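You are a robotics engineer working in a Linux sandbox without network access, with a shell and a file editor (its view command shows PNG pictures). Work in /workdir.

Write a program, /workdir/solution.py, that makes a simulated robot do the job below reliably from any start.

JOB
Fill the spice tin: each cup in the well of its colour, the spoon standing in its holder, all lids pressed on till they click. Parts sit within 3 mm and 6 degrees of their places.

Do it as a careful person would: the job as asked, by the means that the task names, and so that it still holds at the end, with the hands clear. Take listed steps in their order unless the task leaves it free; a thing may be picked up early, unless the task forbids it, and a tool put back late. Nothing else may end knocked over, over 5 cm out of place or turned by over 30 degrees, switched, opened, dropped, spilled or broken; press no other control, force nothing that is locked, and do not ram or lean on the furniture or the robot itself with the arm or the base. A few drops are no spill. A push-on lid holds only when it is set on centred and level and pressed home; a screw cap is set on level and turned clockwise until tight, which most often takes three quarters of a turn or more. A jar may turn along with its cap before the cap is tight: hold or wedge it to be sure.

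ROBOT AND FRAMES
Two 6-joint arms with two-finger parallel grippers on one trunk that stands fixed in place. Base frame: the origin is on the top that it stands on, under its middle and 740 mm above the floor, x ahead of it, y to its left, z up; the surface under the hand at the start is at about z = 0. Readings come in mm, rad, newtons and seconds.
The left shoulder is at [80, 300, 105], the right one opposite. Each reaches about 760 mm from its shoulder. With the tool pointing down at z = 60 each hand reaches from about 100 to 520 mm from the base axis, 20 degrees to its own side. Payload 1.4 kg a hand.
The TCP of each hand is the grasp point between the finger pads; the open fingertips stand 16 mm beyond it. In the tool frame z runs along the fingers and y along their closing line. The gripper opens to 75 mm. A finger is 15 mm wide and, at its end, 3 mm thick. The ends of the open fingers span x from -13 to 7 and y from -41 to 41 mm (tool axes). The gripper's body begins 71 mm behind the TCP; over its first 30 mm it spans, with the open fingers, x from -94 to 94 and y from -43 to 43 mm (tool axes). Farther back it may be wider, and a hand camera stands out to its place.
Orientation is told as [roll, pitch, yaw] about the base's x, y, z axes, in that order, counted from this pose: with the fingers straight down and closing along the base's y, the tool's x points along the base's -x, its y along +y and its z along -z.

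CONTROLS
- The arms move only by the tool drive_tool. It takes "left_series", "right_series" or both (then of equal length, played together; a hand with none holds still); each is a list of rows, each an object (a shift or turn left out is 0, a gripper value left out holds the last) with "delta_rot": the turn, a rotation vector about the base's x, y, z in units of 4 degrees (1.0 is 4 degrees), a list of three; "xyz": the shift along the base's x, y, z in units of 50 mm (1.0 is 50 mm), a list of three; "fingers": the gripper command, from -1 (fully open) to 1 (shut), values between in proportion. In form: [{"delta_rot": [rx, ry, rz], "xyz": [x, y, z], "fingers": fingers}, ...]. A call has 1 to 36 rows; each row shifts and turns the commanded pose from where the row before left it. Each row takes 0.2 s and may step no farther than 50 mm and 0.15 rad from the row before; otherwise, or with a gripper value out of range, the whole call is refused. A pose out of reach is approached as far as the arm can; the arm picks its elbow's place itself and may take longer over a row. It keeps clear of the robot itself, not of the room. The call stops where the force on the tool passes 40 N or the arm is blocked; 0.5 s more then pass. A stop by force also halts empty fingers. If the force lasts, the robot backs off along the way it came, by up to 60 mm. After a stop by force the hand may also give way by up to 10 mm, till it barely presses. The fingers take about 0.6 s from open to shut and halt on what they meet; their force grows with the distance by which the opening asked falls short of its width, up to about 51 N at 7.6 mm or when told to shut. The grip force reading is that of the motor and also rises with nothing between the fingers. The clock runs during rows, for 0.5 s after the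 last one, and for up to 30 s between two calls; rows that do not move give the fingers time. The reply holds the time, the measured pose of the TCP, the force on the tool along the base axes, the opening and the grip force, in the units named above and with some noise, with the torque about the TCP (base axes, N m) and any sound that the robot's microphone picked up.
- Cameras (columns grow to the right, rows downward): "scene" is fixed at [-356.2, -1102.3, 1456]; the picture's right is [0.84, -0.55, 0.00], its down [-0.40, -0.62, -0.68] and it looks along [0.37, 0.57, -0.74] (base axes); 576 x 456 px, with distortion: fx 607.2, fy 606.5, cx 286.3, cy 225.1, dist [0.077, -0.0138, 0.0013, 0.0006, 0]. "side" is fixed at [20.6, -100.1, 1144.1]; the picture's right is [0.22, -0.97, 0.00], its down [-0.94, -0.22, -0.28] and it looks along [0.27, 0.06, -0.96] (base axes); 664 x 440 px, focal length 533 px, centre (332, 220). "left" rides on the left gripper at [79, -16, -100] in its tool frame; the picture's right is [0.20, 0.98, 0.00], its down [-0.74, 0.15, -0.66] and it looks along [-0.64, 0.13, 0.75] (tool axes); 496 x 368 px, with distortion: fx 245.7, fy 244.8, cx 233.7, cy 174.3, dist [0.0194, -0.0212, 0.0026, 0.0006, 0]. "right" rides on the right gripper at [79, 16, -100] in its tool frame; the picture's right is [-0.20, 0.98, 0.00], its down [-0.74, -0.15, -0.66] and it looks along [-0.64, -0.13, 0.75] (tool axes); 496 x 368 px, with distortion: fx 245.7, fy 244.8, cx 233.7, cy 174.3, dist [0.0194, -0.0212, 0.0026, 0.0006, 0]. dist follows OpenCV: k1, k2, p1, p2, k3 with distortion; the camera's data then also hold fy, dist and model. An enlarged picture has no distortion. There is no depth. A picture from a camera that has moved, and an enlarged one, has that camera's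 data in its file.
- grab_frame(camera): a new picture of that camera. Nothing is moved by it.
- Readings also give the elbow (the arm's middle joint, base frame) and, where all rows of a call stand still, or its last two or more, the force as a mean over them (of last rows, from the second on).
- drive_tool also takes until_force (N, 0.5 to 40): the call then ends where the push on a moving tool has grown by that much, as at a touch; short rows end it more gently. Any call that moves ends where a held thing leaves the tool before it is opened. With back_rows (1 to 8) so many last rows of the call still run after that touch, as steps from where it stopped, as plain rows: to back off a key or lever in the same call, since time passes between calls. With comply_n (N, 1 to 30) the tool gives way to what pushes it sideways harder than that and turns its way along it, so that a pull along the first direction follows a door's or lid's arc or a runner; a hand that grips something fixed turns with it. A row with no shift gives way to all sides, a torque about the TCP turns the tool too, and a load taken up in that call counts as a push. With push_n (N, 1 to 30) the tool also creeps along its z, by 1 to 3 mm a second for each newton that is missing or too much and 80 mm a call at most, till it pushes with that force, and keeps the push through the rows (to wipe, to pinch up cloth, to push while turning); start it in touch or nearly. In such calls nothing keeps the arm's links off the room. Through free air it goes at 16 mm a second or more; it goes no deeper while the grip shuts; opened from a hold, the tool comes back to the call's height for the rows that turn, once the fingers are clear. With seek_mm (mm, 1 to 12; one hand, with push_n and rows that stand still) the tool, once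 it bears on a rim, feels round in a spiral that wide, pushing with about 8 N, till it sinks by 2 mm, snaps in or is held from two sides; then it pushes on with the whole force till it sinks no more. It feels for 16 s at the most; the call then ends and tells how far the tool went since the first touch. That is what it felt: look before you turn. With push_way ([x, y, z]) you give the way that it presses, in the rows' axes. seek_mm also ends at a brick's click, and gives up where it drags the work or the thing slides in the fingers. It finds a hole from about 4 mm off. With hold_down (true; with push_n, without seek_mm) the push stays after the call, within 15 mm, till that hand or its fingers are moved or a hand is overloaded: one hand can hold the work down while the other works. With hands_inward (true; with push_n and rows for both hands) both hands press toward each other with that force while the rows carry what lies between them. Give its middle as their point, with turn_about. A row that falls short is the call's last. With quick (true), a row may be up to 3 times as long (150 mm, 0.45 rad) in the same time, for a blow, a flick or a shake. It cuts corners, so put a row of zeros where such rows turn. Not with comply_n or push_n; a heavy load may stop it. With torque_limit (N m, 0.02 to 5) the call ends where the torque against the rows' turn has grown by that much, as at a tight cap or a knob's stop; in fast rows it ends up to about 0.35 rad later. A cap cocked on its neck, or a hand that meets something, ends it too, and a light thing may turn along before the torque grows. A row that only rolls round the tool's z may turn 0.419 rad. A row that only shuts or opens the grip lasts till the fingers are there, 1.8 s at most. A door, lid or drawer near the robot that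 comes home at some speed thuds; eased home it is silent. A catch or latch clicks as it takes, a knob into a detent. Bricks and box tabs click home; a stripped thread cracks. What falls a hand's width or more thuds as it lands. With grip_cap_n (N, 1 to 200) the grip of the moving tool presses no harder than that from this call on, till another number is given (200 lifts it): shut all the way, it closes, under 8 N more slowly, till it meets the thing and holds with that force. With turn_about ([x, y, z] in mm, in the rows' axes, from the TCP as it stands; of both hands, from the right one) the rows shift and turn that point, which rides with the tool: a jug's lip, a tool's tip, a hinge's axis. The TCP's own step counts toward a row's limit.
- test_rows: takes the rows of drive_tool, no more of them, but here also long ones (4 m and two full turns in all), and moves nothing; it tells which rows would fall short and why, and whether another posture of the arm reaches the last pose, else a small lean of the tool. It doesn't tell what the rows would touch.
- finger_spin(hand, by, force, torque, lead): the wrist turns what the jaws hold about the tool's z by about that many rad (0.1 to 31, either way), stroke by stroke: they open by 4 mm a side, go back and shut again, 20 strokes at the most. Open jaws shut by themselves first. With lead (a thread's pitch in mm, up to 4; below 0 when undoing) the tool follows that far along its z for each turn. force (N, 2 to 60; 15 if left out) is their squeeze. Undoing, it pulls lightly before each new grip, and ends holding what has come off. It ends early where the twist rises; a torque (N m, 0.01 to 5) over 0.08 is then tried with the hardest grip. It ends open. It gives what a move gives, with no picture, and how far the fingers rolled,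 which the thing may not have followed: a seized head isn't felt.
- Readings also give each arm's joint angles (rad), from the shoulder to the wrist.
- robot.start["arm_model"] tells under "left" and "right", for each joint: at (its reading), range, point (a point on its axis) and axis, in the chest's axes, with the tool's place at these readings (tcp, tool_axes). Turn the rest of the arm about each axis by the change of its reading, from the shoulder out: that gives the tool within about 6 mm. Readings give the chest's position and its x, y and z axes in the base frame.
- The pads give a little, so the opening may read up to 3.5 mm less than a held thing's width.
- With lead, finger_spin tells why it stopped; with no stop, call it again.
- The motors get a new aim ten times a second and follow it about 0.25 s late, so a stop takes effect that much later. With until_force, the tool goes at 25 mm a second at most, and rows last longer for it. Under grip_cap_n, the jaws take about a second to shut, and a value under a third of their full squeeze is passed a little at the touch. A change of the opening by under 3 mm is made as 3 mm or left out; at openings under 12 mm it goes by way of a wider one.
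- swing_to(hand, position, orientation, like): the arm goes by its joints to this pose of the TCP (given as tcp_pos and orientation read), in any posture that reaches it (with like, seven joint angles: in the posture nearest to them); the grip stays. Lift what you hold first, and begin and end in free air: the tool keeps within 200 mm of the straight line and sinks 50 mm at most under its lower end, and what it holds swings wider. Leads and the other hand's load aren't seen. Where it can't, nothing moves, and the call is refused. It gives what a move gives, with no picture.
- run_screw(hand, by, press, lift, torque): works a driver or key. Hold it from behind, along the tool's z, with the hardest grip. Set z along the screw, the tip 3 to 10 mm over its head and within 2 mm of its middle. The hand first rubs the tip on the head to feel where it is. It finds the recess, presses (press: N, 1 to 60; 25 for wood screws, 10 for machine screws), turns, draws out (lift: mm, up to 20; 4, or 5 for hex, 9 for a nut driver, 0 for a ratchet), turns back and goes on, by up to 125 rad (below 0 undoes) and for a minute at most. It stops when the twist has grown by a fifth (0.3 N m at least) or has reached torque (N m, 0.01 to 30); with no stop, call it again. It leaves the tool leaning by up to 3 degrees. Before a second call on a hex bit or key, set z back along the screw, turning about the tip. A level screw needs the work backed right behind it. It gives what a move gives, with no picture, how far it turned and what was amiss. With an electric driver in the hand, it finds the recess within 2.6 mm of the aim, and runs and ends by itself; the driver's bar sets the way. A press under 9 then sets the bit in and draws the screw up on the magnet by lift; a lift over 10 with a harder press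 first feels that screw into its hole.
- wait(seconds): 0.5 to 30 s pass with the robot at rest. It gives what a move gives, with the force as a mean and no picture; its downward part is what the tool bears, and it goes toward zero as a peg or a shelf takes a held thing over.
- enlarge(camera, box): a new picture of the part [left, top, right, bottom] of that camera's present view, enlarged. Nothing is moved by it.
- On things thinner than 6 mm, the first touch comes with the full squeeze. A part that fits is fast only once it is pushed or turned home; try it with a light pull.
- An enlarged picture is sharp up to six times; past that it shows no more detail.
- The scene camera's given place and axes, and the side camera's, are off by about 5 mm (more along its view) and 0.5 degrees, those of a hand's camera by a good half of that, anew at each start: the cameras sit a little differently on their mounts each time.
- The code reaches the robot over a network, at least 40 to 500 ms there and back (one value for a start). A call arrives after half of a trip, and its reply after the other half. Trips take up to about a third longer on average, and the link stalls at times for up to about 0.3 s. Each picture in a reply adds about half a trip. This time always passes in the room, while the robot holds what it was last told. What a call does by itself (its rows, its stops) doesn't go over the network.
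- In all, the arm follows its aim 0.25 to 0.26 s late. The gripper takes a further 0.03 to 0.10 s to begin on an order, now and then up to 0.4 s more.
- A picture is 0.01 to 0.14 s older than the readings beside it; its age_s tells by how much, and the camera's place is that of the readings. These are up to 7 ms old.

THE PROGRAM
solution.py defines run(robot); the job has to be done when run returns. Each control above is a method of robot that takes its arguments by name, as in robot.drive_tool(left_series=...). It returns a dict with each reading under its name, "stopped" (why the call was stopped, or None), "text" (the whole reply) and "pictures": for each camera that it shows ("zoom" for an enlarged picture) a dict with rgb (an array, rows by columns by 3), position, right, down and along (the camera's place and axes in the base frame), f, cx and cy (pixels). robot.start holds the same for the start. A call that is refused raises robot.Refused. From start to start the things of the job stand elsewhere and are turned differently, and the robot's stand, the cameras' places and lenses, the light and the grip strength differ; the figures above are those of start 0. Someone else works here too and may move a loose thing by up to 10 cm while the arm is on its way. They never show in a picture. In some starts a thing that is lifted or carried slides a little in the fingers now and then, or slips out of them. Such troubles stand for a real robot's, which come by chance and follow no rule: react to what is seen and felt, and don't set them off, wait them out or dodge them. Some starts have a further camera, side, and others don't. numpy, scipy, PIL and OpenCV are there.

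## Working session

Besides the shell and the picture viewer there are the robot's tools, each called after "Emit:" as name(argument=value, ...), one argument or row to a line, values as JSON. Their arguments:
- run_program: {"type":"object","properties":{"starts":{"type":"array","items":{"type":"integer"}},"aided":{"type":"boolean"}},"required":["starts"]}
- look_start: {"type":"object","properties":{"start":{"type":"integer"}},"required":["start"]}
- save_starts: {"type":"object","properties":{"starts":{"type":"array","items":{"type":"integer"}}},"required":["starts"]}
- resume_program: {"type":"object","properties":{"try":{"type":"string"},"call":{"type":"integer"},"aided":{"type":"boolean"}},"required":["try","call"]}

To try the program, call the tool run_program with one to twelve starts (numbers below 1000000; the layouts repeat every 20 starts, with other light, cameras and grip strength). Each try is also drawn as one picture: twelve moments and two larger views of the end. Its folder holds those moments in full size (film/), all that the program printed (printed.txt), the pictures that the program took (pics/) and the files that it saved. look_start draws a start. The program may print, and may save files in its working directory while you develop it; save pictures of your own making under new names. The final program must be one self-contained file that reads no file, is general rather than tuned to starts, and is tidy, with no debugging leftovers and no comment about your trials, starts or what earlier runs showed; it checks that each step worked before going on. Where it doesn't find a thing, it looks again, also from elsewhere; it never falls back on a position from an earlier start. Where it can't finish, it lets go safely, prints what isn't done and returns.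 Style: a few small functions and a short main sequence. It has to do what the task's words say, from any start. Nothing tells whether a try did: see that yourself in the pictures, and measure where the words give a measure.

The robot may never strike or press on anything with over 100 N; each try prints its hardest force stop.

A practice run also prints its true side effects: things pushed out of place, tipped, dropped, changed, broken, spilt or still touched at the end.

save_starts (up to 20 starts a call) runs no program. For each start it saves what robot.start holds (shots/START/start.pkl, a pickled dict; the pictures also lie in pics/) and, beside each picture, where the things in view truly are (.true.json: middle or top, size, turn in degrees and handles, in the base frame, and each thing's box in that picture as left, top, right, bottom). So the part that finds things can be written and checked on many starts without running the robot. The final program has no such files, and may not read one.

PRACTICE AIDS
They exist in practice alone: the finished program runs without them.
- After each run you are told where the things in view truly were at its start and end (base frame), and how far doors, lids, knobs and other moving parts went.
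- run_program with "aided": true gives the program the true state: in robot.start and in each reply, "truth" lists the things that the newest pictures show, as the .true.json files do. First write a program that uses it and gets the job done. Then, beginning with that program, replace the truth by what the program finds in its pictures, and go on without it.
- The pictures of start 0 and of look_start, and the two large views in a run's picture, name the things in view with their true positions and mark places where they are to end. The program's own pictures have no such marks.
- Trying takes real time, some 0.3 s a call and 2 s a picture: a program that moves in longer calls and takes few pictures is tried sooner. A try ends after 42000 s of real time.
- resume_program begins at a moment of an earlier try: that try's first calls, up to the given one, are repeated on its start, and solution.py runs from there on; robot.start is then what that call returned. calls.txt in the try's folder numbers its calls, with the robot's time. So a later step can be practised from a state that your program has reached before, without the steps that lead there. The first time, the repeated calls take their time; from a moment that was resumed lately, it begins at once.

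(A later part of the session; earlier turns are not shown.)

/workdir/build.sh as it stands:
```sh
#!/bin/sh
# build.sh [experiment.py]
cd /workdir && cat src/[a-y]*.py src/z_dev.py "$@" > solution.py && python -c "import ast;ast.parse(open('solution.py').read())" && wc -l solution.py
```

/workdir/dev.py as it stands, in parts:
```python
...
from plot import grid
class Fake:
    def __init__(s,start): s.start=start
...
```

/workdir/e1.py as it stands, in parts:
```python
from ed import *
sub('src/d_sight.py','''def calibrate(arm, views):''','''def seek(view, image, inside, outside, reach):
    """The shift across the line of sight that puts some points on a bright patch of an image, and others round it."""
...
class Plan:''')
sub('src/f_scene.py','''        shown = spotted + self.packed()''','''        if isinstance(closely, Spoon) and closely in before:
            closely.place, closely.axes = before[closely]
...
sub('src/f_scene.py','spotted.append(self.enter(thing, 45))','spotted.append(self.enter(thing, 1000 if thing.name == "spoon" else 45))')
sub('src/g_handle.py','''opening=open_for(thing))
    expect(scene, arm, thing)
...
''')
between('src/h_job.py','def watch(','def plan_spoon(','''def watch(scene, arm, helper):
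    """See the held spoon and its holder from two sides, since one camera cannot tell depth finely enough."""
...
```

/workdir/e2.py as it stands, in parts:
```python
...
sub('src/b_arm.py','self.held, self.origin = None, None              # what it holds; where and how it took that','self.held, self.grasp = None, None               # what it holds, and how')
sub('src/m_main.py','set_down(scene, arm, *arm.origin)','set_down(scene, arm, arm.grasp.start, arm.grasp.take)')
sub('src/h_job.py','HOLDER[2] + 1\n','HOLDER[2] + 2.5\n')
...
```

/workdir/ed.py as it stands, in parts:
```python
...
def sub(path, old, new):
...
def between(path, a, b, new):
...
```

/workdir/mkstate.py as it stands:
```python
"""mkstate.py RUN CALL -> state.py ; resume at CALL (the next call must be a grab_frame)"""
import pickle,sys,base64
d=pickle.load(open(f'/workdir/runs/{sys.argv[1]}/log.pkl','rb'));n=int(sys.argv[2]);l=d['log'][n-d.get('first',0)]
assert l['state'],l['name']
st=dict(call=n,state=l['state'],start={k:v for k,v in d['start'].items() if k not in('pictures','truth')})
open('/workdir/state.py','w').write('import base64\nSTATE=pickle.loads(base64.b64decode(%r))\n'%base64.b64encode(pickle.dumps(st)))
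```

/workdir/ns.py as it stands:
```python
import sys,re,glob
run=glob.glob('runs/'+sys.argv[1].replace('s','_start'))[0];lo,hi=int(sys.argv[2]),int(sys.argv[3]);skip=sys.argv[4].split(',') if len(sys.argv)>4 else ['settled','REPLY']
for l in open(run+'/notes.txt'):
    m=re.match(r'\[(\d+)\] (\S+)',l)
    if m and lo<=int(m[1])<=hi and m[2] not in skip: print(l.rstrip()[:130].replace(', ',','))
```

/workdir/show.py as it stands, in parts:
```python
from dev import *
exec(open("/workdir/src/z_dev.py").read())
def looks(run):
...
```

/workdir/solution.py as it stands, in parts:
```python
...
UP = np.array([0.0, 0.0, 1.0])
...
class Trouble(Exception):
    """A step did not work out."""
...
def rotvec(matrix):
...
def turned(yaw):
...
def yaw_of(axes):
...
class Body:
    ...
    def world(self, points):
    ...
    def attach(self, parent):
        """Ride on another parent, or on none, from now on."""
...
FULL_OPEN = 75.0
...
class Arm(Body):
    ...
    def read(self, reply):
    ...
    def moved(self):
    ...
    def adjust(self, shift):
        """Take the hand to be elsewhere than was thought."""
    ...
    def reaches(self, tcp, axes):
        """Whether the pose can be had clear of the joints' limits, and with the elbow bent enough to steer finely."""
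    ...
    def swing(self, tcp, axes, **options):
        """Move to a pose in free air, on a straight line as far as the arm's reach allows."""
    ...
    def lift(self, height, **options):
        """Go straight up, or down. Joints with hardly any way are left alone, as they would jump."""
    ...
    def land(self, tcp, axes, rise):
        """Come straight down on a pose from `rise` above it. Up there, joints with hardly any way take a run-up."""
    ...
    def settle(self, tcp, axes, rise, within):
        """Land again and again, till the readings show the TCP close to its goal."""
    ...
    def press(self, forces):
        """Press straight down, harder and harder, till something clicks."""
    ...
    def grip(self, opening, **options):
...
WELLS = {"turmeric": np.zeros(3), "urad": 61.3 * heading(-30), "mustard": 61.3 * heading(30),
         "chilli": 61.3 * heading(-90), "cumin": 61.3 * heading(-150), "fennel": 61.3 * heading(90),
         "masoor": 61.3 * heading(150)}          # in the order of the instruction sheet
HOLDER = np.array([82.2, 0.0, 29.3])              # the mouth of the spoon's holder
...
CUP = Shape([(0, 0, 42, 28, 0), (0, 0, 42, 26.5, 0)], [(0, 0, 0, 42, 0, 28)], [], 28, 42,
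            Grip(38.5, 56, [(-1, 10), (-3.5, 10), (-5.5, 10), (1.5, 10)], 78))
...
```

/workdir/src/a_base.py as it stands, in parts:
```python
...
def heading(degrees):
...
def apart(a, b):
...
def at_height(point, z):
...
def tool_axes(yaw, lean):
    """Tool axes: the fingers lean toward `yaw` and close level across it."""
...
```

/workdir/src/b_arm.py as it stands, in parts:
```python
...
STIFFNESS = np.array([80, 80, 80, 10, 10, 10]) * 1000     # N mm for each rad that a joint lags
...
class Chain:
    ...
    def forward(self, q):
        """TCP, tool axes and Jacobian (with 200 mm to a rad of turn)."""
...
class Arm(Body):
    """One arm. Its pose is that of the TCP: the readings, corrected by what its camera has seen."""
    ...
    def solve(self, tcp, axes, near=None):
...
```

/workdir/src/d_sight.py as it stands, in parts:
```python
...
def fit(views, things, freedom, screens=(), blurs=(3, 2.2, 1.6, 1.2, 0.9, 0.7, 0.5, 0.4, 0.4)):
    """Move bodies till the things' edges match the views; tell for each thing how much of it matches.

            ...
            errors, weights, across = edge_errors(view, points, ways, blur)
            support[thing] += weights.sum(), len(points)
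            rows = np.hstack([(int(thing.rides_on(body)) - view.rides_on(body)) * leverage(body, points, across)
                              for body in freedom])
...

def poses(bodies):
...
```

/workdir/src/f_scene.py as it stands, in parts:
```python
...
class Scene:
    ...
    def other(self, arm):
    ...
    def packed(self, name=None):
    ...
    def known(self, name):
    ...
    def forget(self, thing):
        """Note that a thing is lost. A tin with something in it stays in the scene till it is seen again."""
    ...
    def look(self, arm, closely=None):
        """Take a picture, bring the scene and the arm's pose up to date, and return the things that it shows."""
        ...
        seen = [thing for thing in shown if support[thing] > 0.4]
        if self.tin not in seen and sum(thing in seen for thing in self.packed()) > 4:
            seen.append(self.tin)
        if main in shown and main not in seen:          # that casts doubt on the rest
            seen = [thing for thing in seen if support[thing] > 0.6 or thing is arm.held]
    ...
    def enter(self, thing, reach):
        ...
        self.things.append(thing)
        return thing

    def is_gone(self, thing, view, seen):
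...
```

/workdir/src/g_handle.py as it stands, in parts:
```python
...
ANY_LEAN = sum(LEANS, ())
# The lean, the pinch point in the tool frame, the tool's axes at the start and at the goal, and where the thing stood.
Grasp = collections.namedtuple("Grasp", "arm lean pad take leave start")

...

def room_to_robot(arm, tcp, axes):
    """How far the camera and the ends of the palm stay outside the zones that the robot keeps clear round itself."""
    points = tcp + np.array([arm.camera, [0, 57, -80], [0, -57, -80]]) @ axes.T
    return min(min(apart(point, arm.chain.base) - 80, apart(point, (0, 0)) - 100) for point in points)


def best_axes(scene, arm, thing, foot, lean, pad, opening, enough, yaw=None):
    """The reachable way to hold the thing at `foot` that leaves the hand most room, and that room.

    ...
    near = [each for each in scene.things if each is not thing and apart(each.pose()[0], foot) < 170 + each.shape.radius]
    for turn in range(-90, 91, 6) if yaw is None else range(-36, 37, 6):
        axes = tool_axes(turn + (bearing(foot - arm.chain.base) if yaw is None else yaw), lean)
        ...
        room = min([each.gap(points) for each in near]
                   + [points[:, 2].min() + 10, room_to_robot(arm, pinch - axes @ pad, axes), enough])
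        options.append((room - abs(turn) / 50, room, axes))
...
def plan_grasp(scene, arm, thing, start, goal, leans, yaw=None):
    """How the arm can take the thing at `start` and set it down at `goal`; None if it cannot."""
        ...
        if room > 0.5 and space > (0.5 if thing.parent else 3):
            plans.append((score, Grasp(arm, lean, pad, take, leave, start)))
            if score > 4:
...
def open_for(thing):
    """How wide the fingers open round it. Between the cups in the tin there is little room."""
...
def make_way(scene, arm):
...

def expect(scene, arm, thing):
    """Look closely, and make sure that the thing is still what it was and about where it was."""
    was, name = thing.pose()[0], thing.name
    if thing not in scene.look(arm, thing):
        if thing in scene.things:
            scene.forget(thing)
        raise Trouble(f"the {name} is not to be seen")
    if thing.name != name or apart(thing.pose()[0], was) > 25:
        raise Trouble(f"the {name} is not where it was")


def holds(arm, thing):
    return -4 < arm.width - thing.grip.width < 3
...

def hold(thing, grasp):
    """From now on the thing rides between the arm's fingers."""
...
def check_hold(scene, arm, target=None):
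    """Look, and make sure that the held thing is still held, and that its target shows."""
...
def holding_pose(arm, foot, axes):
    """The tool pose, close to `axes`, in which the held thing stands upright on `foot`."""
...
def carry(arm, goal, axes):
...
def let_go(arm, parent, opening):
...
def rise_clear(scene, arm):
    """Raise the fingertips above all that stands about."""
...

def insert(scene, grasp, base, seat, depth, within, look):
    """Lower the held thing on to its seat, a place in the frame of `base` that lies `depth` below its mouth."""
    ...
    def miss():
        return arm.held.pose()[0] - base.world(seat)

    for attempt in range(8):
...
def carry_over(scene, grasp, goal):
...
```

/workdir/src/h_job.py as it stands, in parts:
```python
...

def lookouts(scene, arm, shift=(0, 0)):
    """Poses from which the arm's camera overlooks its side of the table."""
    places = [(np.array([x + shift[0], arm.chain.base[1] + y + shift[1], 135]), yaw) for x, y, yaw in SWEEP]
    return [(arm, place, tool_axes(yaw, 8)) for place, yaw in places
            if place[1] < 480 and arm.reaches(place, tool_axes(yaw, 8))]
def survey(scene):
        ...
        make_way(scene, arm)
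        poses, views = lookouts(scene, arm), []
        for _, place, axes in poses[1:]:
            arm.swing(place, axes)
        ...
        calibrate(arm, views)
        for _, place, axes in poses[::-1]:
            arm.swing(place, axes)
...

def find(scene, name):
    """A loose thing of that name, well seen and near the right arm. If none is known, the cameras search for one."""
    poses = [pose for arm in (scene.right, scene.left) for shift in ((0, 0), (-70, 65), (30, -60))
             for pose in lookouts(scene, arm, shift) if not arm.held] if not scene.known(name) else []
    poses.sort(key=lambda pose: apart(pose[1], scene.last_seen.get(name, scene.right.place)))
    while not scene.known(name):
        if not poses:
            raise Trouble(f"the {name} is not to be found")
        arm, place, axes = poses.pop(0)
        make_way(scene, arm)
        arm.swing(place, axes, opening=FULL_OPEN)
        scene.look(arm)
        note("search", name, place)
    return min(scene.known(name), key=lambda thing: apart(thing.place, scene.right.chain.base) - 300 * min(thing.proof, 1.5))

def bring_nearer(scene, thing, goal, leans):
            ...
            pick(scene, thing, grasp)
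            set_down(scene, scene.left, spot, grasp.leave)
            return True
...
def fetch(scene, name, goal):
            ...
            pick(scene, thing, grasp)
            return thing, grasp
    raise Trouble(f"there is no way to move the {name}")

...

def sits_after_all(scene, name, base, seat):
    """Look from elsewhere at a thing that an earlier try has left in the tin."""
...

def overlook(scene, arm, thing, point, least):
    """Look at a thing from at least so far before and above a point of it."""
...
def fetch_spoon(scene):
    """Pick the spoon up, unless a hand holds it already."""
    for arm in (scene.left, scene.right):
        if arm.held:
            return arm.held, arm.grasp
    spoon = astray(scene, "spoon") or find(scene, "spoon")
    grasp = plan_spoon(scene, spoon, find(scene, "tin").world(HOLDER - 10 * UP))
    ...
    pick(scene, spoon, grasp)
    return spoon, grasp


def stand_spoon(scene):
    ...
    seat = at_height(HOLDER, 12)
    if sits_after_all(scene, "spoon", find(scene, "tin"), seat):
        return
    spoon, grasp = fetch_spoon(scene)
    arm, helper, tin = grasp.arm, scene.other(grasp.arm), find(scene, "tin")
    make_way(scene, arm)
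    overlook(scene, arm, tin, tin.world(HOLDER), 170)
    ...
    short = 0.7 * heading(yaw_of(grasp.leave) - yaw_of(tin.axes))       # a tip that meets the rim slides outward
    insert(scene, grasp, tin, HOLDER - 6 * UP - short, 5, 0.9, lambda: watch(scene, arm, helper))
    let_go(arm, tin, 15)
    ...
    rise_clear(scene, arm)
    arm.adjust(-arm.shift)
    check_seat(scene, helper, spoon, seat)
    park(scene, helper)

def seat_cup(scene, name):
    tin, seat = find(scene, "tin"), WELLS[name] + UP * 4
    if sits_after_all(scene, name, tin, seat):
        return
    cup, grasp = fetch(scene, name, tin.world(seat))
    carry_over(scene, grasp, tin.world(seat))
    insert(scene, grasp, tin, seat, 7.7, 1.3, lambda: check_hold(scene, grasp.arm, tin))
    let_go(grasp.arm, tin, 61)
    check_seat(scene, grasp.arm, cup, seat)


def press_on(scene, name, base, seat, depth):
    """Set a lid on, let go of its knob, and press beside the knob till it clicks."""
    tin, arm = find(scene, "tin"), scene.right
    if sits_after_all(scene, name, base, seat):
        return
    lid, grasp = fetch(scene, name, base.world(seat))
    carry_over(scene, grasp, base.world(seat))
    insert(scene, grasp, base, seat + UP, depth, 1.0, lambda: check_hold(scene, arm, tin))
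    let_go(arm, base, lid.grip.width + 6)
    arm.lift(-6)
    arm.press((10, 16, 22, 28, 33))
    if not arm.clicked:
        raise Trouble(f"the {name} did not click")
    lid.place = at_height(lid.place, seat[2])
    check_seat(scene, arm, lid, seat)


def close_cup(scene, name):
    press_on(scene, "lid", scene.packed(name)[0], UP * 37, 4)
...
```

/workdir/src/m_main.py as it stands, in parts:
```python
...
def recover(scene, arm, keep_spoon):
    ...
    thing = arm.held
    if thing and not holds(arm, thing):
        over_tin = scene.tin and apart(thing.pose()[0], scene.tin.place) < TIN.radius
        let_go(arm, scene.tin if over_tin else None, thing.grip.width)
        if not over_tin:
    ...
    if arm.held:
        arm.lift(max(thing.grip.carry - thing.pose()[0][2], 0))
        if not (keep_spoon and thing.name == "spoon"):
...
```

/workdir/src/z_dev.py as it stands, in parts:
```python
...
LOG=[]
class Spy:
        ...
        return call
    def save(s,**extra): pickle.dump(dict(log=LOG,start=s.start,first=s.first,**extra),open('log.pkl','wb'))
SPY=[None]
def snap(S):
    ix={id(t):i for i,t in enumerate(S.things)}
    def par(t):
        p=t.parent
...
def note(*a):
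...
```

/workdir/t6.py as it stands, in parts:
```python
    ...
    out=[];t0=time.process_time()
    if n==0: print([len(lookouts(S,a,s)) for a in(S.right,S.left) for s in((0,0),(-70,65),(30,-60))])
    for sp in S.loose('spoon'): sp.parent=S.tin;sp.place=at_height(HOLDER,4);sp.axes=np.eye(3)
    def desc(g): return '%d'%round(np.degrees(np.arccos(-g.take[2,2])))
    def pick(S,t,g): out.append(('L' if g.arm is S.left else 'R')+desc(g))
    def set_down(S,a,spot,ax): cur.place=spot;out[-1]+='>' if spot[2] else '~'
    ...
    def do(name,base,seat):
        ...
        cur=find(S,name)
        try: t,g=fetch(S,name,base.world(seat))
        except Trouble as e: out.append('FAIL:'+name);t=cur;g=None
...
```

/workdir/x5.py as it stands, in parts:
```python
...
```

```bash
cd /workdir && sed -n '501,506p' runs/028_start30/calls.txt | cut -c1-200; python ns.py 028s39 198 229; python ns.py 028s39 254 266; cat > t29.py <<'E'
from dev import *
st=pickle.load(open('shots/10/start.pkl','rb'));a=Arm(Fake(st),'right')
for dist in (200,240):
  for turn in (0,30,-30,60,-60):
    for lean in (10,20):
        tcp=at_height(a.chain.base+dist*heading(0),67);ax=tool_axes(turn,lean);q=a.solve(tcp,ax);o=[]
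        for F in (0,16,33):
            p,R,_=a.chain.forward(q-a.chain.forward(q)[2][2]/STIFFNESS*F);P=p+np.array([a.camera,[0,57,-80],[0,-57,-80]])@R.T
            D=[apart(x,a.chain.base) for x in P];o.append('cam %d z%d rail %d'%(D[0],P[0,2],min(D[1:])))
        if lean==10 or turn==0: print(dist,turn,lean,' | '.join(o))
E
python t29.py
```

```text
501 764.6 s drive_tool
502 765.5 s drive_tool
503 766.4 s drive_tool
504 767.3 s drive_tool
505 768.1 s drive_tool
506 769.1 s drive_tool
[199] seated turmeric [-0.4,-0.1,-0.1] 0.9 TRUE [-1.1,-0.9] z4 t0
[199] DONE the turmeric cup
[199] relay urad [280.8,298.9,4.0] [180.0,-180.0,0.0] 20
[203] TROUBLE the urad cup: the urad is not where it was
[203] relay urad [292.5,276.1,4.0] [180.0,-180.0,0.0] 25
[209] over urad [3.1,-1.2,13.9]
[213] over urad [-0.5,-0.4,14.8]
[214] down [-0.1,-0.1,1.2]
[217] gripped 55.2 [0.2,-0.4,0.8] [0.5,-0.5,-0.2]
[219] lifted [0.6,-0.2,0.9] [0.4,-0.5,-0.2]
[226] fetch urad [181.4,-175.1,-0.0] 10
[254] over urad [1.2,-2.6,-8.3]
[258] over urad [0.8,1.1,2.4]
[259] down [2.1,1.2,1.0]
[262] gripped 55.2 [1.7,-2.4,-0.7] [-0.0,0.4,0.0]
[264] lifted [2.0,-3.2,-0.9] [0.3,0.2,-0.0]
200 0 10 cam 106 z151 rail 194 | cam 97 z141 rail 185 | cam 87 z132 rail 174
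200 0 20 cam 92 z133 rail 181 | cam 70 z127 rail 160 | cam 48 z125 rail 137
200 30 10 cam 114 z151 rail 165 | cam 106 z140 rail 156 | cam 96 z130 rail 145
200 -30 10 cam 139 z151 rail 165 | cam 131 z139 rail 156 | cam 122 z127 rail 145
200 60 10 cam 157 z151 rail 144 | cam 148 z137 rail 135 | cam 138 z124 rail 123
200 -60 10 cam 189 z151 rail 144 | cam 180 z135 rail 135 | cam 170 z118 rail 123
240 0 10 cam 145 z151 rail 233 | cam 137 z139 rail 223 | cam 126 z127 rail 212
240 0 20 cam 132 z133 rail 220 | cam 109 z125 rail 198 | cam 85 z121 rail 172
240 30 10 cam 153 z151 rail 203 | cam 144 z138 rail 194 | cam 134 z126 rail 183
240 -30 10 cam 176 z151 rail 203 | cam 168 z136 rail 194 | cam 157 z122 rail 183
240 60 10 cam 193 z151 rail 184 | cam 184 z135 rail 174 | cam 173 z119 rail 163
240 -60 10 cam 225 z151 rail 184 | cam 216 z132 rail 174 | cam 204 z113 rail 163
```

```bash
cd /workdir && python - <<'E'
from ed import *
f='src/g_handle.py'
sub(f,'''# The lean, the pinch point in the tool frame, the tool's axes at the start and at the goal, and where the thing stood.
Grasp = collections.namedtuple("Grasp", "arm lean pad take leave start")''','''# A thing's way from start to goal: the yaw that it asks for, if any, the fingers' lean, the pinch point in the
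# tool frame, and the tool's axes at both ends.
Grasp = collections.namedtuple("Grasp", "arm start goal yaw lean pad take leave")''')
sub(f,"Grasp(arm, lean, pad, take, leave, start)","Grasp(arm, start, goal, yaw, lean, pad, take, leave)")
between(f,"def room_to_robot(","def best_axes(",'''def room_to_robot(arm, tcp, axes):
    """How far the camera and the ends of the palm stay outside the zones that the robot keeps clear round itself."""
    points = tcp + np.array([arm.camera, [0, 57, -80], [0, -57, -80]]) @ axes.T
    return min(min(apart(point, arm.chain.base) - zone, apart(point, (0, 0)) - 100)
               for point, zone in zip(points, (90, 80, 80)))


''')
sub(f,'''    for turn in range(-90, 91, 6) if''','''    pressing = 45 * (foot[2] > 30)          # to press on a lid, the hand is told to go nearer to the base
    for turn in range(-90, 91, 6) if''')
sub(f,"pinch - axes @ pad, axes), enough])","pinch - axes @ pad, axes) - pressing, enough])")
between(f,"def expect(","def holds(",'''def expect(scene, arm, thing):
    """Look closely, and make sure that the thing is there and is what it seemed to be."""
    name = thing.name
    if thing not in scene.look(arm, thing):
        if thing in scene.things:
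            scene.forget(thing)
        raise Trouble(f"the {name} is not to be seen")
    if thing.name != name:
        raise Trouble(f"what seemed to be {name} is {thing.name}")


''')
between(f,"def pick(","def hold(",'''def pinch_place(thing, grasp):
    """Where the TCP is when it pinches the thing."""
    return thing.pose()[0] + UP * thing.grip.height - grasp.take @ grasp.pad


def headroom(thing):
    """How far over its pinch the hand hovers."""
    return thing.grip.carry - thing.pose()[0][2]


def hover(scene, thing, grasp):
    """Come over the thing, look, and plan the grasp anew, till the plan stays the same."""
    arm, leans = grasp.arm, (grasp.lean, grasp.lean + 5, grasp.lean + 10)
    make_way(scene, arm)
    for _ in range(4):
        arm.swing(pinch_place(thing, grasp) + UP * headroom(thing), grasp.take, opening=open_for(thing))
        expect(scene, arm, thing)
        was, grasp = grasp, plan_grasp(scene, arm, thing, thing.pose()[0], grasp.goal, leans, grasp.yaw)
        if grasp is None:
            break
        note("hover", thing.name, grasp.start - was.start, grasp.lean, arm.shift)
        if apart(grasp.start, was.start) < 15 and np.linalg.norm(rotvec(grasp.take @ was.take.T)) < 0.25:
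            return grasp
    raise Trouble(f"the {thing.name} is not where the {arm.side} hand can take it")


def straddle(scene, thing, grasp):
    """Bring the open fingers down on both sides of the thing."""
    arm = grasp.arm

    def miss():
        return (arm.place - pinch_place(thing, grasp)) @ turned(yaw_of(arm.axes))

    for _ in range(5):
        arm.land(pinch_place(thing, grasp) + UP * 18, grasp.take, headroom(thing) - 28)
        expect(scene, arm, thing)
        note("over", thing.name, miss(), arm.shift[2])
        if apart(thing.pose()[0], grasp.start) > 20:
            raise Trouble(f"the {thing.name} is not where it was")
        if (np.abs(miss()[:2]) < [1.8, 2.5]).all():
            break
    arm.lift(-miss()[2])
    note("down", miss())
    if np.linalg.norm(miss()) > 3.5:
        arm.settle(pinch_place(thing, grasp), grasp.take, headroom(thing) - 10, 1.5)
    if miss()[2] > 4:
        raise Trouble(f"the fingers do not come down round the {thing.name}")


def pick(scene, thing, grasp):
    arm, grasp = grasp.arm, hover(scene, thing, grasp)
    straddle(scene, thing, grasp)
    arm.grip(0, grip_cap_n=30 if thing.shape is CUP else 200)
    if not holds(arm, thing):
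        arm.grip(open_for(thing))
        raise Trouble(f"the fingers missed the {thing.name}")
    hold(thing, grasp)
    scene.look(arm, thing)
    note("gripped", arm.width, thing.parent.place - grasp.pad, np.degrees(rotvec(thing.parent.axes)))
    arm.lift(headroom(thing))
    check_hold(scene, arm)
    note("lifted", thing.parent.place - grasp.pad, np.degrees(rotvec(thing.parent.axes)))


''')
between(f,"def insert(",None,'''def carry_over(scene, arm, goal):
    carry(arm, goal, arm.grasp.leave)
    check_hold(scene, arm, scene.tin)
    note("top", arm.held.pose()[0] - goal, np.degrees(arm.held.pose()[1][:2, 2]))


def insert(scene, arm, base, seat, depth, within, look):
    """Lower the held thing on to its seat, a place in the frame of `base` that lies `depth` below its mouth."""
    def miss():
        return arm.held.pose()[0] - base.world(seat)

    for attempt in range(8):
        above = base.world(seat) + UP * (depth + 6)
        arm.settle(*holding_pose(arm, above, arm.grasp.leave), arm.held.grip.carry - above[2], 0.7 * within)
        note("settled", miss())
        look()
        note("mouth", miss(), np.degrees(arm.held.pose()[1][:2, 2]), true(scene, arm.held))
        if np.hypot(*miss()[:2]) < within * (1 + attempt / 6):
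            arm.lift(-miss()[2] - 4)
            look()
            note("sunk", miss(), np.degrees(arm.held.pose()[1][:2, 2]), arm.force, true(scene, arm.held))
            if miss()[2] < 0.6 * depth and np.hypot(*miss()[:2]) < 3:
                return
        if arm.clicked:
            return
    raise Trouble(f"the {arm.held.name} does not go in")


''')
f='src/h_job.py'
sub(f,"set_down(scene, scene.left, spot, grasp.leave)","set_down(scene, scene.left, spot, scene.left.grasp.leave)")
sub(f,"            return thing, grasp\n","            return thing\n")
sub(f,"    arm.adjust(-arm.shift)\n","")
sub(f,'''    poses = [pose for arm in (scene.right, scene.left) for shift in ((0, 0), (-70, 65), (30, -60))
             for pose in lookouts(scene, arm, shift) if not arm.held] if not scene.known(name) else []
    poses.sort(key=lambda pose: apart(pose[1], scene.last_seen.get(name, scene.right.place)))
    while not scene.known(name):
        if not poses:
            raise Trouble(f"the {name} is not to be found")
        arm, place, axes = poses.pop(0)
        make_way(scene, arm)
        arm.swing(place, axes, opening=FULL_OPEN)
        scene.look(arm)
        note("search", name, place)
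''','''    if not scene.known(name):
        search(scene, name)
''')
sub(f,"def find(scene, name):",'''def search(scene, name):
    """Look from place after place, beginning near where such a thing was last seen."""
    stations = [(arm, *pose) for arm in (scene.right, scene.left) if not arm.held
                for shift in ((0, 0), (-70, 65), (30, -60)) for pose in lookouts(arm, shift)]
    for arm, place, axes in sorted(stations, key=lambda each: apart(each[1], scene.last_seen.get(name, scene.right.place))):
        if arm.reaches(place, axes):
            make_way(scene, arm)
            arm.swing(place, axes, opening=FULL_OPEN)
            scene.look(arm)
            note("search", name, place)
            if scene.known(name):
                return
    raise Trouble(f"the {name} is not to be found")


def find(scene, name):''')
sub(f,"def lookouts(scene, arm,","def lookouts(arm,")
sub(f,"return [(arm, place, tool_axes(yaw, 8))","return [(place, tool_axes(yaw, 8))")
sub(f,'''        poses, views = lookouts(scene, arm), []
        for _, place, axes in poses[1:]:''','''        stations, views = lookouts(arm), []
        for place, axes in stations[1:]:''')
sub(f,"for _, place, axes in poses[::-1]:","for place, axes in stations[::-1]:")
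between(f,"def sits_after_all(","def overlook(",'''def review(scene, name, base, seat):
    """Look from elsewhere at a thing that an earlier try has left in the tin, and return it."""
    thing = astray(scene, name)
    if thing:
        thing.attach(base)
        thing.place, thing.axes = at_height(thing.place, min(thing.place[2], seat[2] + 3)), turned(yaw_of(thing.axes))
        make_way(scene, scene.right)
        overlook(scene, scene.right, thing, thing.pose()[0], 50)
    return thing


def sits_after_all(scene, name, seat):
    thing = review(scene, name, find(scene, "tin"), seat)
    return thing is not None and sits_right(thing, seat)


''')
sub(f,'''    """Pick the spoon up, unless a hand holds it already."""''','''    """Pick the spoon up, unless a hand holds it already; return the arm that has it."""''')
sub(f,"            return arm.held, arm.grasp\n","            return arm\n")
sub(f,"    return spoon, grasp\n","    return grasp.arm\n")
sub(f,'''    if sits_after_all(scene, "spoon", find(scene, "tin"), seat):
        return
    spoon, grasp = fetch_spoon(scene)
    arm, helper, tin = grasp.arm, scene.other(grasp.arm), find(scene, "tin")
''','''    if sits_after_all(scene, "spoon", seat):
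        return
    arm = fetch_spoon(scene)
    spoon, grasp, helper, tin = arm.held, arm.grasp, scene.other(arm), find(scene, "tin")
''')
sub(f,"insert(scene, grasp, tin, HOLDER","insert(scene, arm, tin, HOLDER")
between(f,"def seat_cup(","def close_cup(",'''def seat_cup(scene, name):
    arm, tin, seat = scene.right, find(scene, "tin"), WELLS[name] + UP * 4
    if sits_after_all(scene, name, seat):
        return
    cup = fetch(scene, name, tin.world(seat))
    carry_over(scene, arm, tin.world(seat))
    insert(scene, arm, tin, seat, 7.7, 1.3, lambda: check_hold(scene, arm, tin))
    let_go(arm, tin, 61)
    check_seat(scene, arm, cup, seat)


def press_on(scene, name, base, seat, depth):
    """Set a lid on, let go of its knob, and press beside the knob till it clicks."""
    arm, tin, lid = scene.right, find(scene, "tin"), astray(scene, name)
    if not (lid and arm.clicked):
        review(scene, name, base, seat)
        lid = fetch(scene, name, base.world(seat))
        carry_over(scene, arm, base.world(seat))
        insert(scene, arm, base, seat + UP, depth, 1.0, lambda: check_hold(scene, arm, tin))
        let_go(arm, base, lid.grip.width + 6)
        arm.lift(-6)
        arm.press((10, 16, 22, 28, 33))
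        rise_clear(scene, arm)
    if not arm.clicked:
        raise Trouble(f"the {name} did not click")
    lid.parent, lid.place, lid.axes, lid.seated = base, seat, np.eye(3), True


''')
sub('src/m_main.py',"if thing and not holds(arm, thing):","if thing and (arm.clicked or not holds(arm, thing)):")
sub('src/m_main.py',"else None, thing.grip.width)","else None, thing.grip.width + 5)")
sub('src/m_main.py',"arm.lift(max(thing.grip.carry - thing.pose()[0][2], 0))","arm.lift(max(headroom(thing), 0))")
f='src/d_sight.py'
sub(f,"            support[thing] += weights.sum(), len(points)\n","""            for carrier in filter(thing.rides_on, things):
                support[carrier] += weights.sum(), len(points)
""")
sub(f,"tell for each thing how much of it matches.","tell for each thing how much of it and its load matches.")
sub('src/f_scene.py',"""        if self.tin not in seen and sum(thing in seen for thing in self.packed()) > 4:
            seen.append(self.tin)
""","")
# chunked logs
f='src/z_dev.py'
sub(f,"    def save(s,**extra): pickle.dump(dict(log=LOG,start=s.start,first=s.first,**extra),open('log.pkl','wb'))",
"""    def save(s,**extra):
        for l in LOG:
            for p in (l['r'].get('pictures') or {}).values(): p['rgb']=cv2.imencode('.png',p['rgb'])[1]
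        b=pickle.dumps(dict(log=LOG,start=s.start,first=s.first,**extra))
        for i in range(0,len(b),35000000): open('log%02d.part'%(i//35000000),'wb').write(b[i:i+35000000])""")
import re
for f in 'dev.py mkstate.py moved.py show.py t11.py t21.py t24.py t26.py tr.py whyw.py'.split():
    s=open(f).read();t=re.sub(r"pickle\.load\(open\(([^,]*?)/log\.pkl(['\"]),\s*'rb'\)\)",r"load(\1\2)",s);open(f,'w').write(t)
    if 'log.pkl' in t or ('import *' not in t and f!='dev.py'): print('check',f)
sub('dev.py',"class Fake:",'''def load(d):
    P=sorted(glob.glob(d+'/log??.part'))
    if not P: return pickle.load(open(d+'/log'+'.pkl','rb'))
    D=pickle.loads(b''.join(open(p,'rb').read() for p in P))
    for l in D['log']:
        for p in (l['r'].get('pictures') or {}).values(): p['rgb']=cv2.imdecode(p['rgb'],1)
    return D
class Fake:''')
sub('t6.py',"lookouts(S,a,s)","lookouts(a,s)")
sub('t6.py',"def pick(S,t,g): out","def pick(S,t,g): g.arm.grasp=g;out")
sub('t6.py',"try: t,g=fetch(S,name,base.world(seat))","try: t=fetch(S,name,base.world(seat));g=S.right.grasp")
E
grep -n "load(" mkstate.py moved.py tr.py whyw.py t11.py| cut -c1-140; python t6.py 19 | cut -c1-200;python t6.py 10 | head -1 | cut -c1-200; python -m pyflakes solution.py 2>&1 | head -3
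```

```text
check mkstate.py
mkstate.py:3:d=load(f'/workdir/runs/{sys.argv[1]}');n=int(sys.argv[2]);l=d['log'][n-d.get('first',0)]
moved.py:4:    d=load(f'runs/{run}');last=[];tcp=None
tr.py:3:run=glob.glob('runs/'+sys.argv[1].replace('s','_start'))[0];d=load(run+'');f=d.get('first',0);last=None
whyw.py:5:    d=load(f'/workdir/runs/{run}');S=Scene(Fake(d['start']));A={'left':S.left,'right':S.right};L=d['log']
t11.py:3:d=load(f'/workdir/runs/{run}');a=Arm(Fake(d['start']),side);prev=None
19 L10>R20[51.7] L10>R20[6.3] R10[5.4] L10>R10[6.8] R15[6.4] L10>R10[6.5] L10>R10[2.7] R10 R10 R10 L10>R10 L10>R10 L10>R10 L10>R10 R10 10s
10 R10[55.0] R10[7.8] R10[5.3] R10[6.5] R10[6.8] R20[6.3] R10[2.7] R10 R10 R10 R10 R10 L10>R10 L10>R10 R15 3s
python3.13: No module named pyflakes
```

```bash
cd /workdir && sed -i '2s/.*/from dev import */' mkstate.py && head -3 mkstate.py | cut -c1-100
./build.sh x5.py && python -c "import solution" && python why.py 1 025s39:70 | tail -2 | cut -c1-120
```

```text
"""mkstate.py RUN CALL -> state.py ; resume at CALL (the next call must be a grab_frame)"""
from dev import *
d=load(f'/workdir/runs/{sys.argv[1]}');n=int(sys.argv[2]);l=d['log'][n-d.get('first',0)]
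1527 solution.py
    tin 0.35[326, -157] lid 0.42[414, 61] spoo 0.86
   -> [ 1.55  2.58 -0.39] [  0.    -0.   -10.57]
```

Emit:
run_program(
  starts=[39,28,37,22,25,29],
  aided=true,
)

```text
start 39: the program ran to its end; ended at 1477 s after 917 calls; force stops 0; side effects: none; picture: runs/029_start39/film.png
truly, at the start (base frame, mm): round spice tin middle [310.0, -105.0, 25.0], turned -85.0 degrees; little brass spoon middle [398.0, 365.0, 30.0], turned -91.0 degrees; mustard cup middle [184.0, 94.0, 25.0], turned -91.0 degrees; masoor cup middle [186.0, 186.0, 25.0], turned -91.0 degrees; turmeric cup middle [188.0, 278.0, 25.0], turned -91.0 degrees; fennel cup middle [190.0, 370.0, 25.0], turned -91.0 degrees; cumin cup middle [288.0, 92.0, 25.0], turned -91.0 degrees; chilli cup middle [290.0, 184.0, 25.0], turned -91.0 degrees; urad cup middle [292.0, 275.0, 25.0], turned -91.0 degrees; clear cup lid middle [294.0, 367.0, 16.0], turned -91.0 degrees; clear cup lid middle [392.0, 89.0, 16.0], turned -91.0 degrees; clear cup lid middle [394.0, 181.0, 16.0], turned -91.0 degrees; clear cup lid middle [396.0, 273.0, 16.0], turned -91.0 degrees; clear cup lid middle [198.0, -298.0, 16.0], turned -88.0 degrees; clear cup lid middle [302.0, -294.0, 16.0], turned -88.0 degrees; clear cup lid middle [406.0, -291.0, 16.0], turned -88.0 degrees
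truly, at the end (base frame, mm): round spice tin middle [318.0, -103.0, 25.0], turned -86.0 degrees; little brass spoon middle [399.0, -98.0, 38.0], turned -37.0 degrees; mustard cup middle [369.0, -70.0, 25.0], turned -116.0 degrees; masoor cup middle [263.0, -76.0, 25.0], turned 116.0 degrees; turmeric cup middle [319.0, -103.0, 25.0], turned -151.0 degrees; fennel cup middle [314.0, -42.0, 25.0], turned 174.0 degrees; cumin cup middle [267.0, -137.0, 25.0], turned -116.0 degrees; chilli cup middle [321.0, -165.0, 25.0], turned -132.0 degrees; urad cup middle [373.0, -129.0, 25.0], turned 141.0 degrees; clear cup lid middle [263.0, -76.0, 53.0], turned 159.0 degrees; clear cup lid middle [321.0, -165.0, 53.0], turned -167.0 degrees; clear cup lid middle [267.0, -137.0, 53.0], turned -171.0 degrees; clear cup lid middle [314.0, -42.0, 53.0], turned -178.0 degrees; clear cup lid middle [319.0, -103.0, 53.0], turned -7.0 degrees; clear cup lid middle [373.0, -129.0, 53.0], turned -59.0 degrees; clear cup lid middle [369.0, -70.0, 53.0], turned -50.0 degrees
[333] TROUBLE the cumin cup: stopped in row 10 (right hand): the held thing left the tool; the commanded pose is now the measured one
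[917] END []

start 28: the program ran to its end; ended at 1737 s after 904 calls; force stops 0; side effects: none; picture: runs/029_start28/film.png
truly, at the start (base frame, mm): round spice tin middle [406.0, -83.0, 25.0], turned -88.0 degrees; little brass spoon middle [449.0, 377.0, 30.0], turned -88.0 degrees; mustard cup middle [252.0, 93.0, 25.0], turned -88.0 degrees; masoor cup middle [248.0, 185.0, 25.0], turned -88.0 degrees; turmeric cup middle [245.0, 277.0, 25.0], turned -88.0 degrees; fennel cup middle [241.0, 369.0, 25.0], turned -88.0 degrees; cumin cup middle [356.0, 97.0, 25.0], turned -88.0 degrees; chilli cup middle [352.0, 189.0, 25.0], turned -88.0 degrees; urad cup middle [348.0, 281.0, 25.0], turned -88.0 degrees; clear cup lid middle [345.0, 373.0, 16.0], turned -88.0 degrees; clear cup lid middle [460.0, 102.0, 16.0], turned -88.0 degrees; clear cup lid middle [456.0, 193.0, 16.0], turned -88.0 degrees; clear cup lid middle [452.0, 285.0, 16.0], turned -88.0 degrees; clear cup lid middle [246.0, -291.0, 16.0], turned -90.0 degrees; clear cup lid middle [350.0, -292.0, 16.0], turned -90.0 degrees; clear cup lid middle [454.0, -293.0, 16.0], turned -90.0 degrees
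truly, at the end (base frame, mm): round spice tin middle [408.0, -83.0, 25.0], turned -89.0 degrees; little brass spoon middle [489.0, -81.0, 38.0], turned -58.0 degrees; mustard cup middle [460.0, -51.0, 25.0], turned -99.0 degrees; masoor cup middle [354.0, -53.0, 25.0], turned 137.0 degrees; turmeric cup middle [408.0, -84.0, 25.0], turned 156.0 degrees; fennel cup middle [408.0, -22.0, 25.0], turned -144.0 degrees; cumin cup middle [355.0, -114.0, 25.0], turned -128.0 degrees; chilli cup middle [409.0, -144.0, 25.0], turned -133.0 degrees; urad cup middle [461.0, -112.0, 25.0], turned 136.0 degrees; clear cup lid middle [354.0, -53.0, 53.0], turned 158.0 degrees; clear cup lid middle [409.0, -144.0, 53.0], turned -171.0 degrees; clear cup lid middle [355.0, -114.0, 53.0], turned -180.0 degrees; clear cup lid middle [408.0, -22.0, 53.0], turned 174.0 degrees; clear cup lid middle [408.0, -84.0, 53.0], turned -44.0 degrees; clear cup lid middle [461.0, -112.0, 53.0], turned -68.0 degrees; clear cup lid middle [460.0, -51.0, 53.0], turned -64.0 degrees
[862] TROUBLE the big lid: stopped in row 6 (right hand): the held thing left the tool; the commanded pose is now the measured one
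[904] END []

start 37: the program ran to its end; ended at 1232 s after 816 calls; force stops 0; side effects: none; picture: runs/029_start37/film.png
truly, at the start (base frame, mm): round spice tin middle [407.0, -197.0, 25.0], turned -90.0 degrees; little brass spoon middle [468.0, 253.0, 30.0], turned -90.0 degrees; mustard cup middle [260.0, -23.0, 25.0], turned -90.0 degrees; masoor cup middle [260.0, 69.0, 25.0], turned -90.0 degrees; turmeric cup middle [260.0, 161.0, 25.0], turned -90.0 degrees; fennel cup middle [260.0, 253.0, 25.0], turned -90.0 degrees; cumin cup middle [364.0, -23.0, 25.0], turned -90.0 degrees; chilli cup middle [364.0, 69.0, 25.0], turned -90.0 degrees; urad cup middle [364.0, 161.0, 25.0], turned -90.0 degrees; clear cup lid middle [364.0, 253.0, 16.0], turned -90.0 degrees; clear cup lid middle [468.0, -23.0, 16.0], turned -90.0 degrees; clear cup lid middle [468.0, 69.0, 16.0], turned -90.0 degrees; clear cup lid middle [468.0, 161.0, 16.0], turned -90.0 degrees; clear cup lid middle [239.0, -387.0, 16.0], turned -87.0 degrees; clear cup lid middle [343.0, -383.0, 16.0], turned -87.0 degrees; clear cup lid middle [447.0, -378.0, 16.0], turned -87.0 degrees
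truly, at the end (base frame, mm): round spice tin middle [402.0, -192.0, 25.0], turned -92.0 degrees; little brass spoon middle [483.0, -195.0, 38.0], turned -25.0 degrees; mustard cup middle [456.0, -163.0, 25.0], turned -95.0 degrees; masoor cup middle [349.0, -161.0, 25.0], turned -180.0 degrees; turmeric cup middle [402.0, -193.0, 25.0], turned -134.0 degrees; fennel cup middle [403.0, -132.0, 25.0], turned -87.0 degrees; cumin cup middle [348.0, -222.0, 25.0], turned -123.0 degrees; chilli cup middle [399.0, -253.0, 25.0], turned -69.0 degrees; urad cup middle [453.0, -224.0, 25.0], turned 151.0 degrees; clear cup lid middle [403.0, -132.0, 53.0], turned -165.0 degrees; clear cup lid middle [456.0, -163.0, 53.0], turned -105.0 degrees; clear cup lid middle [399.0, -253.0, 53.0], turned -164.0 degrees; clear cup lid middle [348.0, -222.0, 53.0], turned -165.0 degrees; clear cup lid middle [349.0, -161.0, 53.0], turned -36.0 degrees; clear cup lid middle [402.0, -193.0, 53.0], turned -55.0 degrees; clear cup lid middle [453.0, -224.0, 53.0], turned -66.0 degrees
[816] END []

start 22: the program ran to its end; ended at 1916 s after 943 calls; force stops 1, the hardest at 40 N; side effects: none; picture: runs/029_start22/film.png
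truly, at the start (base frame, mm): round spice tin middle [393.0, -106.0, 25.0], turned -80.0 degrees; little brass spoon middle [450.0, 373.0, 30.0], turned -88.0 degrees; mustard cup middle [252.0, 90.0, 25.0], turned -88.0 degrees; masoor cup middle [248.0, 182.0, 25.0], turned -88.0 degrees; turmeric cup middle [245.0, 274.0, 25.0], turned -88.0 degrees; fennel cup middle [241.0, 366.0, 25.0], turned -88.0 degrees; cumin cup middle [356.0, 94.0, 25.0], turned -88.0 degrees; chilli cup middle [352.0, 186.0, 25.0], turned -88.0 degrees; urad cup middle [349.0, 278.0, 25.0], turned -88.0 degrees; clear cup lid middle [345.0, 369.0, 16.0], turned -88.0 degrees; clear cup lid middle [460.0, 98.0, 16.0], turned -88.0 degrees; clear cup lid middle [456.0, 189.0, 16.0], turned -88.0 degrees; clear cup lid middle [453.0, 281.0, 16.0], turned -88.0 degrees; clear cup lid middle [247.0, -294.0, 16.0], turned -92.0 degrees; clear cup lid middle [351.0, -297.0, 16.0], turned -92.0 degrees; clear cup lid middle [455.0, -300.0, 16.0], turned -92.0 degrees
truly, at the end (base frame, mm): round spice tin middle [394.0, -106.0, 25.0], turned -80.0 degrees; little brass spoon middle [474.0, -92.0, 38.0], turned -27.0 degrees; mustard cup middle [442.0, -67.0, 25.0], turned -98.0 degrees; masoor cup middle [337.0, -85.0, 25.0], turned 144.0 degrees; turmeric cup middle [394.0, -107.0, 25.0], turned 158.0 degrees; fennel cup middle [384.0, -46.0, 25.0], turned -142.0 degrees; cumin cup middle [347.0, -144.0, 25.0], turned 107.0 degrees; chilli cup middle [404.0, -165.0, 25.0], turned -124.0 degrees; urad cup middle [451.0, -127.0, 25.0], turned 139.0 degrees; clear cup lid middle [337.0, -85.0, 53.0], turned 158.0 degrees; clear cup lid middle [404.0, -165.0, 53.0], turned -177.0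 degrees; clear cup lid middle [347.0, -144.0, 53.0], turned 178.0 degrees; clear cup lid middle [384.0, -46.0, 53.0], turned 176.0 degrees; clear cup lid middle [394.0, -107.0, 53.0], turned -51.0 degrees; clear cup lid middle [451.0, -127.0, 53.0], turned -75.0 degrees; clear cup lid middle [442.0, -67.0, 53.0], turned -61.0 degrees
[349] TROUBLE the cumin cup: the cumin is not to be seen
[775] TROUBLE the lid of the fennel cup: stopped in row 1 (left hand): the force on the tool passed its limit at 40 N (the readings are from after the
[791] TROUBLE the lid of the fennel cup: there is no room for the lid
[943] END []

start 25: the program ran to its end; ended at 366 s after 314 calls; force stops 0; side effects: none; picture: runs/029_start25/film.png
truly, at the start (base frame, mm): round spice tin middle [378.0, -204.0, 25.0], turned -92.0 degrees; little brass spoon middle [468.0, 253.0, 30.0], turned -90.0 degrees; mustard cup middle [260.0, -23.0, 25.0], turned -90.0 degrees; masoor cup middle [260.0, 69.0, 25.0], turned -90.0 degrees; turmeric cup middle [260.0, 161.0, 25.0], turned -90.0 degrees; fennel cup middle [260.0, 253.0, 25.0], turned -90.0 degrees; cumin cup middle [364.0, -23.0, 25.0], turned -90.0 degrees; chilli cup middle [364.0, 69.0, 25.0], turned -90.0 degrees; urad cup middle [364.0, 161.0, 25.0], turned -90.0 degrees; clear cup lid middle [364.0, 253.0, 16.0], turned -90.0 degrees; clear cup lid middle [468.0, -23.0, 16.0], turned -90.0 degrees; clear cup lid middle [468.0, 69.0, 16.0], turned -90.0 degrees; clear cup lid middle [468.0, 161.0, 16.0], turned -90.0 degrees; clear cup lid middle [244.0, -387.0, 16.0], turned -87.0 degrees; clear cup lid middle [347.0, -382.0, 16.0], turned -87.0 degrees; clear cup lid middle [451.0, -377.0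, 16.0], turned -87.0 degrees
truly, at the end (base frame, mm): round spice tin middle [412.0, -220.0, 25.0], turned -98.0 degrees; little brass spoon middle [480.0, 268.0, 12.0], turned -139.0 degrees; mustard cup middle [260.0, -23.0, 25.0], turned -90.0 degrees; masoor cup middle [260.0, 69.0, 25.0], turned -90.0 degrees; turmeric cup middle [260.0, 161.0, 25.0], turned -90.0 degrees; fennel cup middle [260.0, 253.0, 25.0], turned -90.0 degrees; cumin cup middle [364.0, -23.0, 25.0], turned -90.0 degrees; chilli cup middle [364.0, 69.0, 25.0], turned -90.0 degrees; urad cup middle [364.0, 161.0, 25.0], turned -90.0 degrees; clear cup lid middle [364.0, 253.0, 16.0], turned -90.0 degrees; clear cup lid middle [468.0, -23.0, 16.0], turned -90.0 degrees; clear cup lid middle [468.0, 69.0, 16.0], turned -90.0 degrees; clear cup lid middle [468.0, 161.0, 16.0], turned -90.0 degrees; clear cup lid middle [249.0, -395.0, 16.0], turned -88.0 degrees; clear cup lid middle [353.0, -392.0, 16.0], turned -88.0 degrees; clear cup lid middle [457.0, -389.0, 16.0], turned -88.0 degrees
[149] TROUBLE the spoon: the spoon is not seen at its holder
[226] TROUBLE the spoon: the spoon does not go in
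[239] TROUBLE the spoon: the spoon is not seen at its holder
[253] TROUBLE the spoon: the spoon is not seen at its holder
[267] TROUBLE the spoon: the spoon is not seen at its holder
[304] TROUBLE the spoon: the spoon is not seen at its holder
[314] END ['the spoon']

start 29: the program ran to its end; ended at 471 s after 308 calls; force stops 0; side effects: none; picture: runs/029_start29/film.png
truly, at the start (base frame, mm): round spice tin middle [404.0, -248.0, 25.0], turned -88.0 degrees; little brass spoon middle [464.0, 210.0, 30.0], turned -92.0 degrees; mustard cup middle [243.0, -56.0, 25.0], turned -92.0 degrees; masoor cup middle [247.0, 36.0, 25.0], turned -92.0 degrees; turmeric cup middle [251.0, 127.0, 25.0], turned -92.0 degrees; fennel cup middle [255.0, 219.0, 25.0], turned -92.0 degrees; cumin cup middle [347.0, -61.0, 25.0], turned -92.0 degrees; chilli cup middle [351.0, 31.0, 25.0], turned -92.0 degrees; urad cup middle [355.0, 123.0, 25.0], turned -92.0 degrees; clear cup lid middle [359.0, 215.0, 16.0], turned -92.0 degrees; clear cup lid middle [451.0, -65.0, 16.0], turned -92.0 degrees; clear cup lid middle [455.0, 27.0, 16.0], turned -92.0 degrees; clear cup lid middle [459.0, 118.0, 16.0], turned -92.0 degrees; clear cup lid middle [260.0, -425.0, 16.0], turned -90.0 degrees; clear cup lid middle [364.0, -425.0, 16.0], turned -90.0 degrees; clear cup lid middle [468.0, -425.0, 16.0], turned -90.0 degrees
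truly, at the end (base frame, mm): round spice tin middle [404.0, -247.0, 25.0], turned -88.0 degrees; little brass spoon middle [485.0, -245.0, 38.0], turned -174.0 degrees; mustard cup middle [244.0, -56.0, 25.0], turned -92.0 degrees; masoor cup middle [248.0, 36.0, 25.0], turned -92.0 degrees; turmeric cup middle [403.0, -247.0, 25.0], turned -148.0 degrees; fennel cup middle [256.0, 220.0, 25.0], turned -92.0 degrees; cumin cup middle [347.0, -61.0, 25.0], turned -92.0 degrees; chilli cup middle [352.0, 31.0, 25.0], turned -92.0 degrees; urad cup middle [146.0, -253.0, 21.0], turned -134.0 degrees; clear cup lid middle [360.0, 215.0, 16.0], turned -92.0 degrees; clear cup lid middle [455.0, 27.0, 16.0], turned -92.0 degrees; clear cup lid middle [459.0, 119.0, 16.0], turned -92.0 degrees; clear cup lid middle [260.0, -425.0, 16.0], turned -90.0 degrees; clear cup lid middle [364.0, -425.0, 16.0], turned -90.0 degrees; clear cup lid middle [468.0, -425.0, 16.0], turned -90.0 degrees; big window lid middle [362.0, -600.0, 30.0], turned -90.0 degrees
[179] TROUBLE the urad cup: the urad is not to be seen
[207] TROUBLE the urad cup: the fingers do not come down round the urad
[231] TROUBLE the urad cup: the fingers do not come down round the urad
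[259] TROUBLE the urad cup: the fingers do not come down round the urad
[283] TROUBLE the urad cup: the fingers do not come down round the urad
[307] TROUBLE the urad cup: the fingers do not come down round the urad
[308] END ['the urad cup']
```

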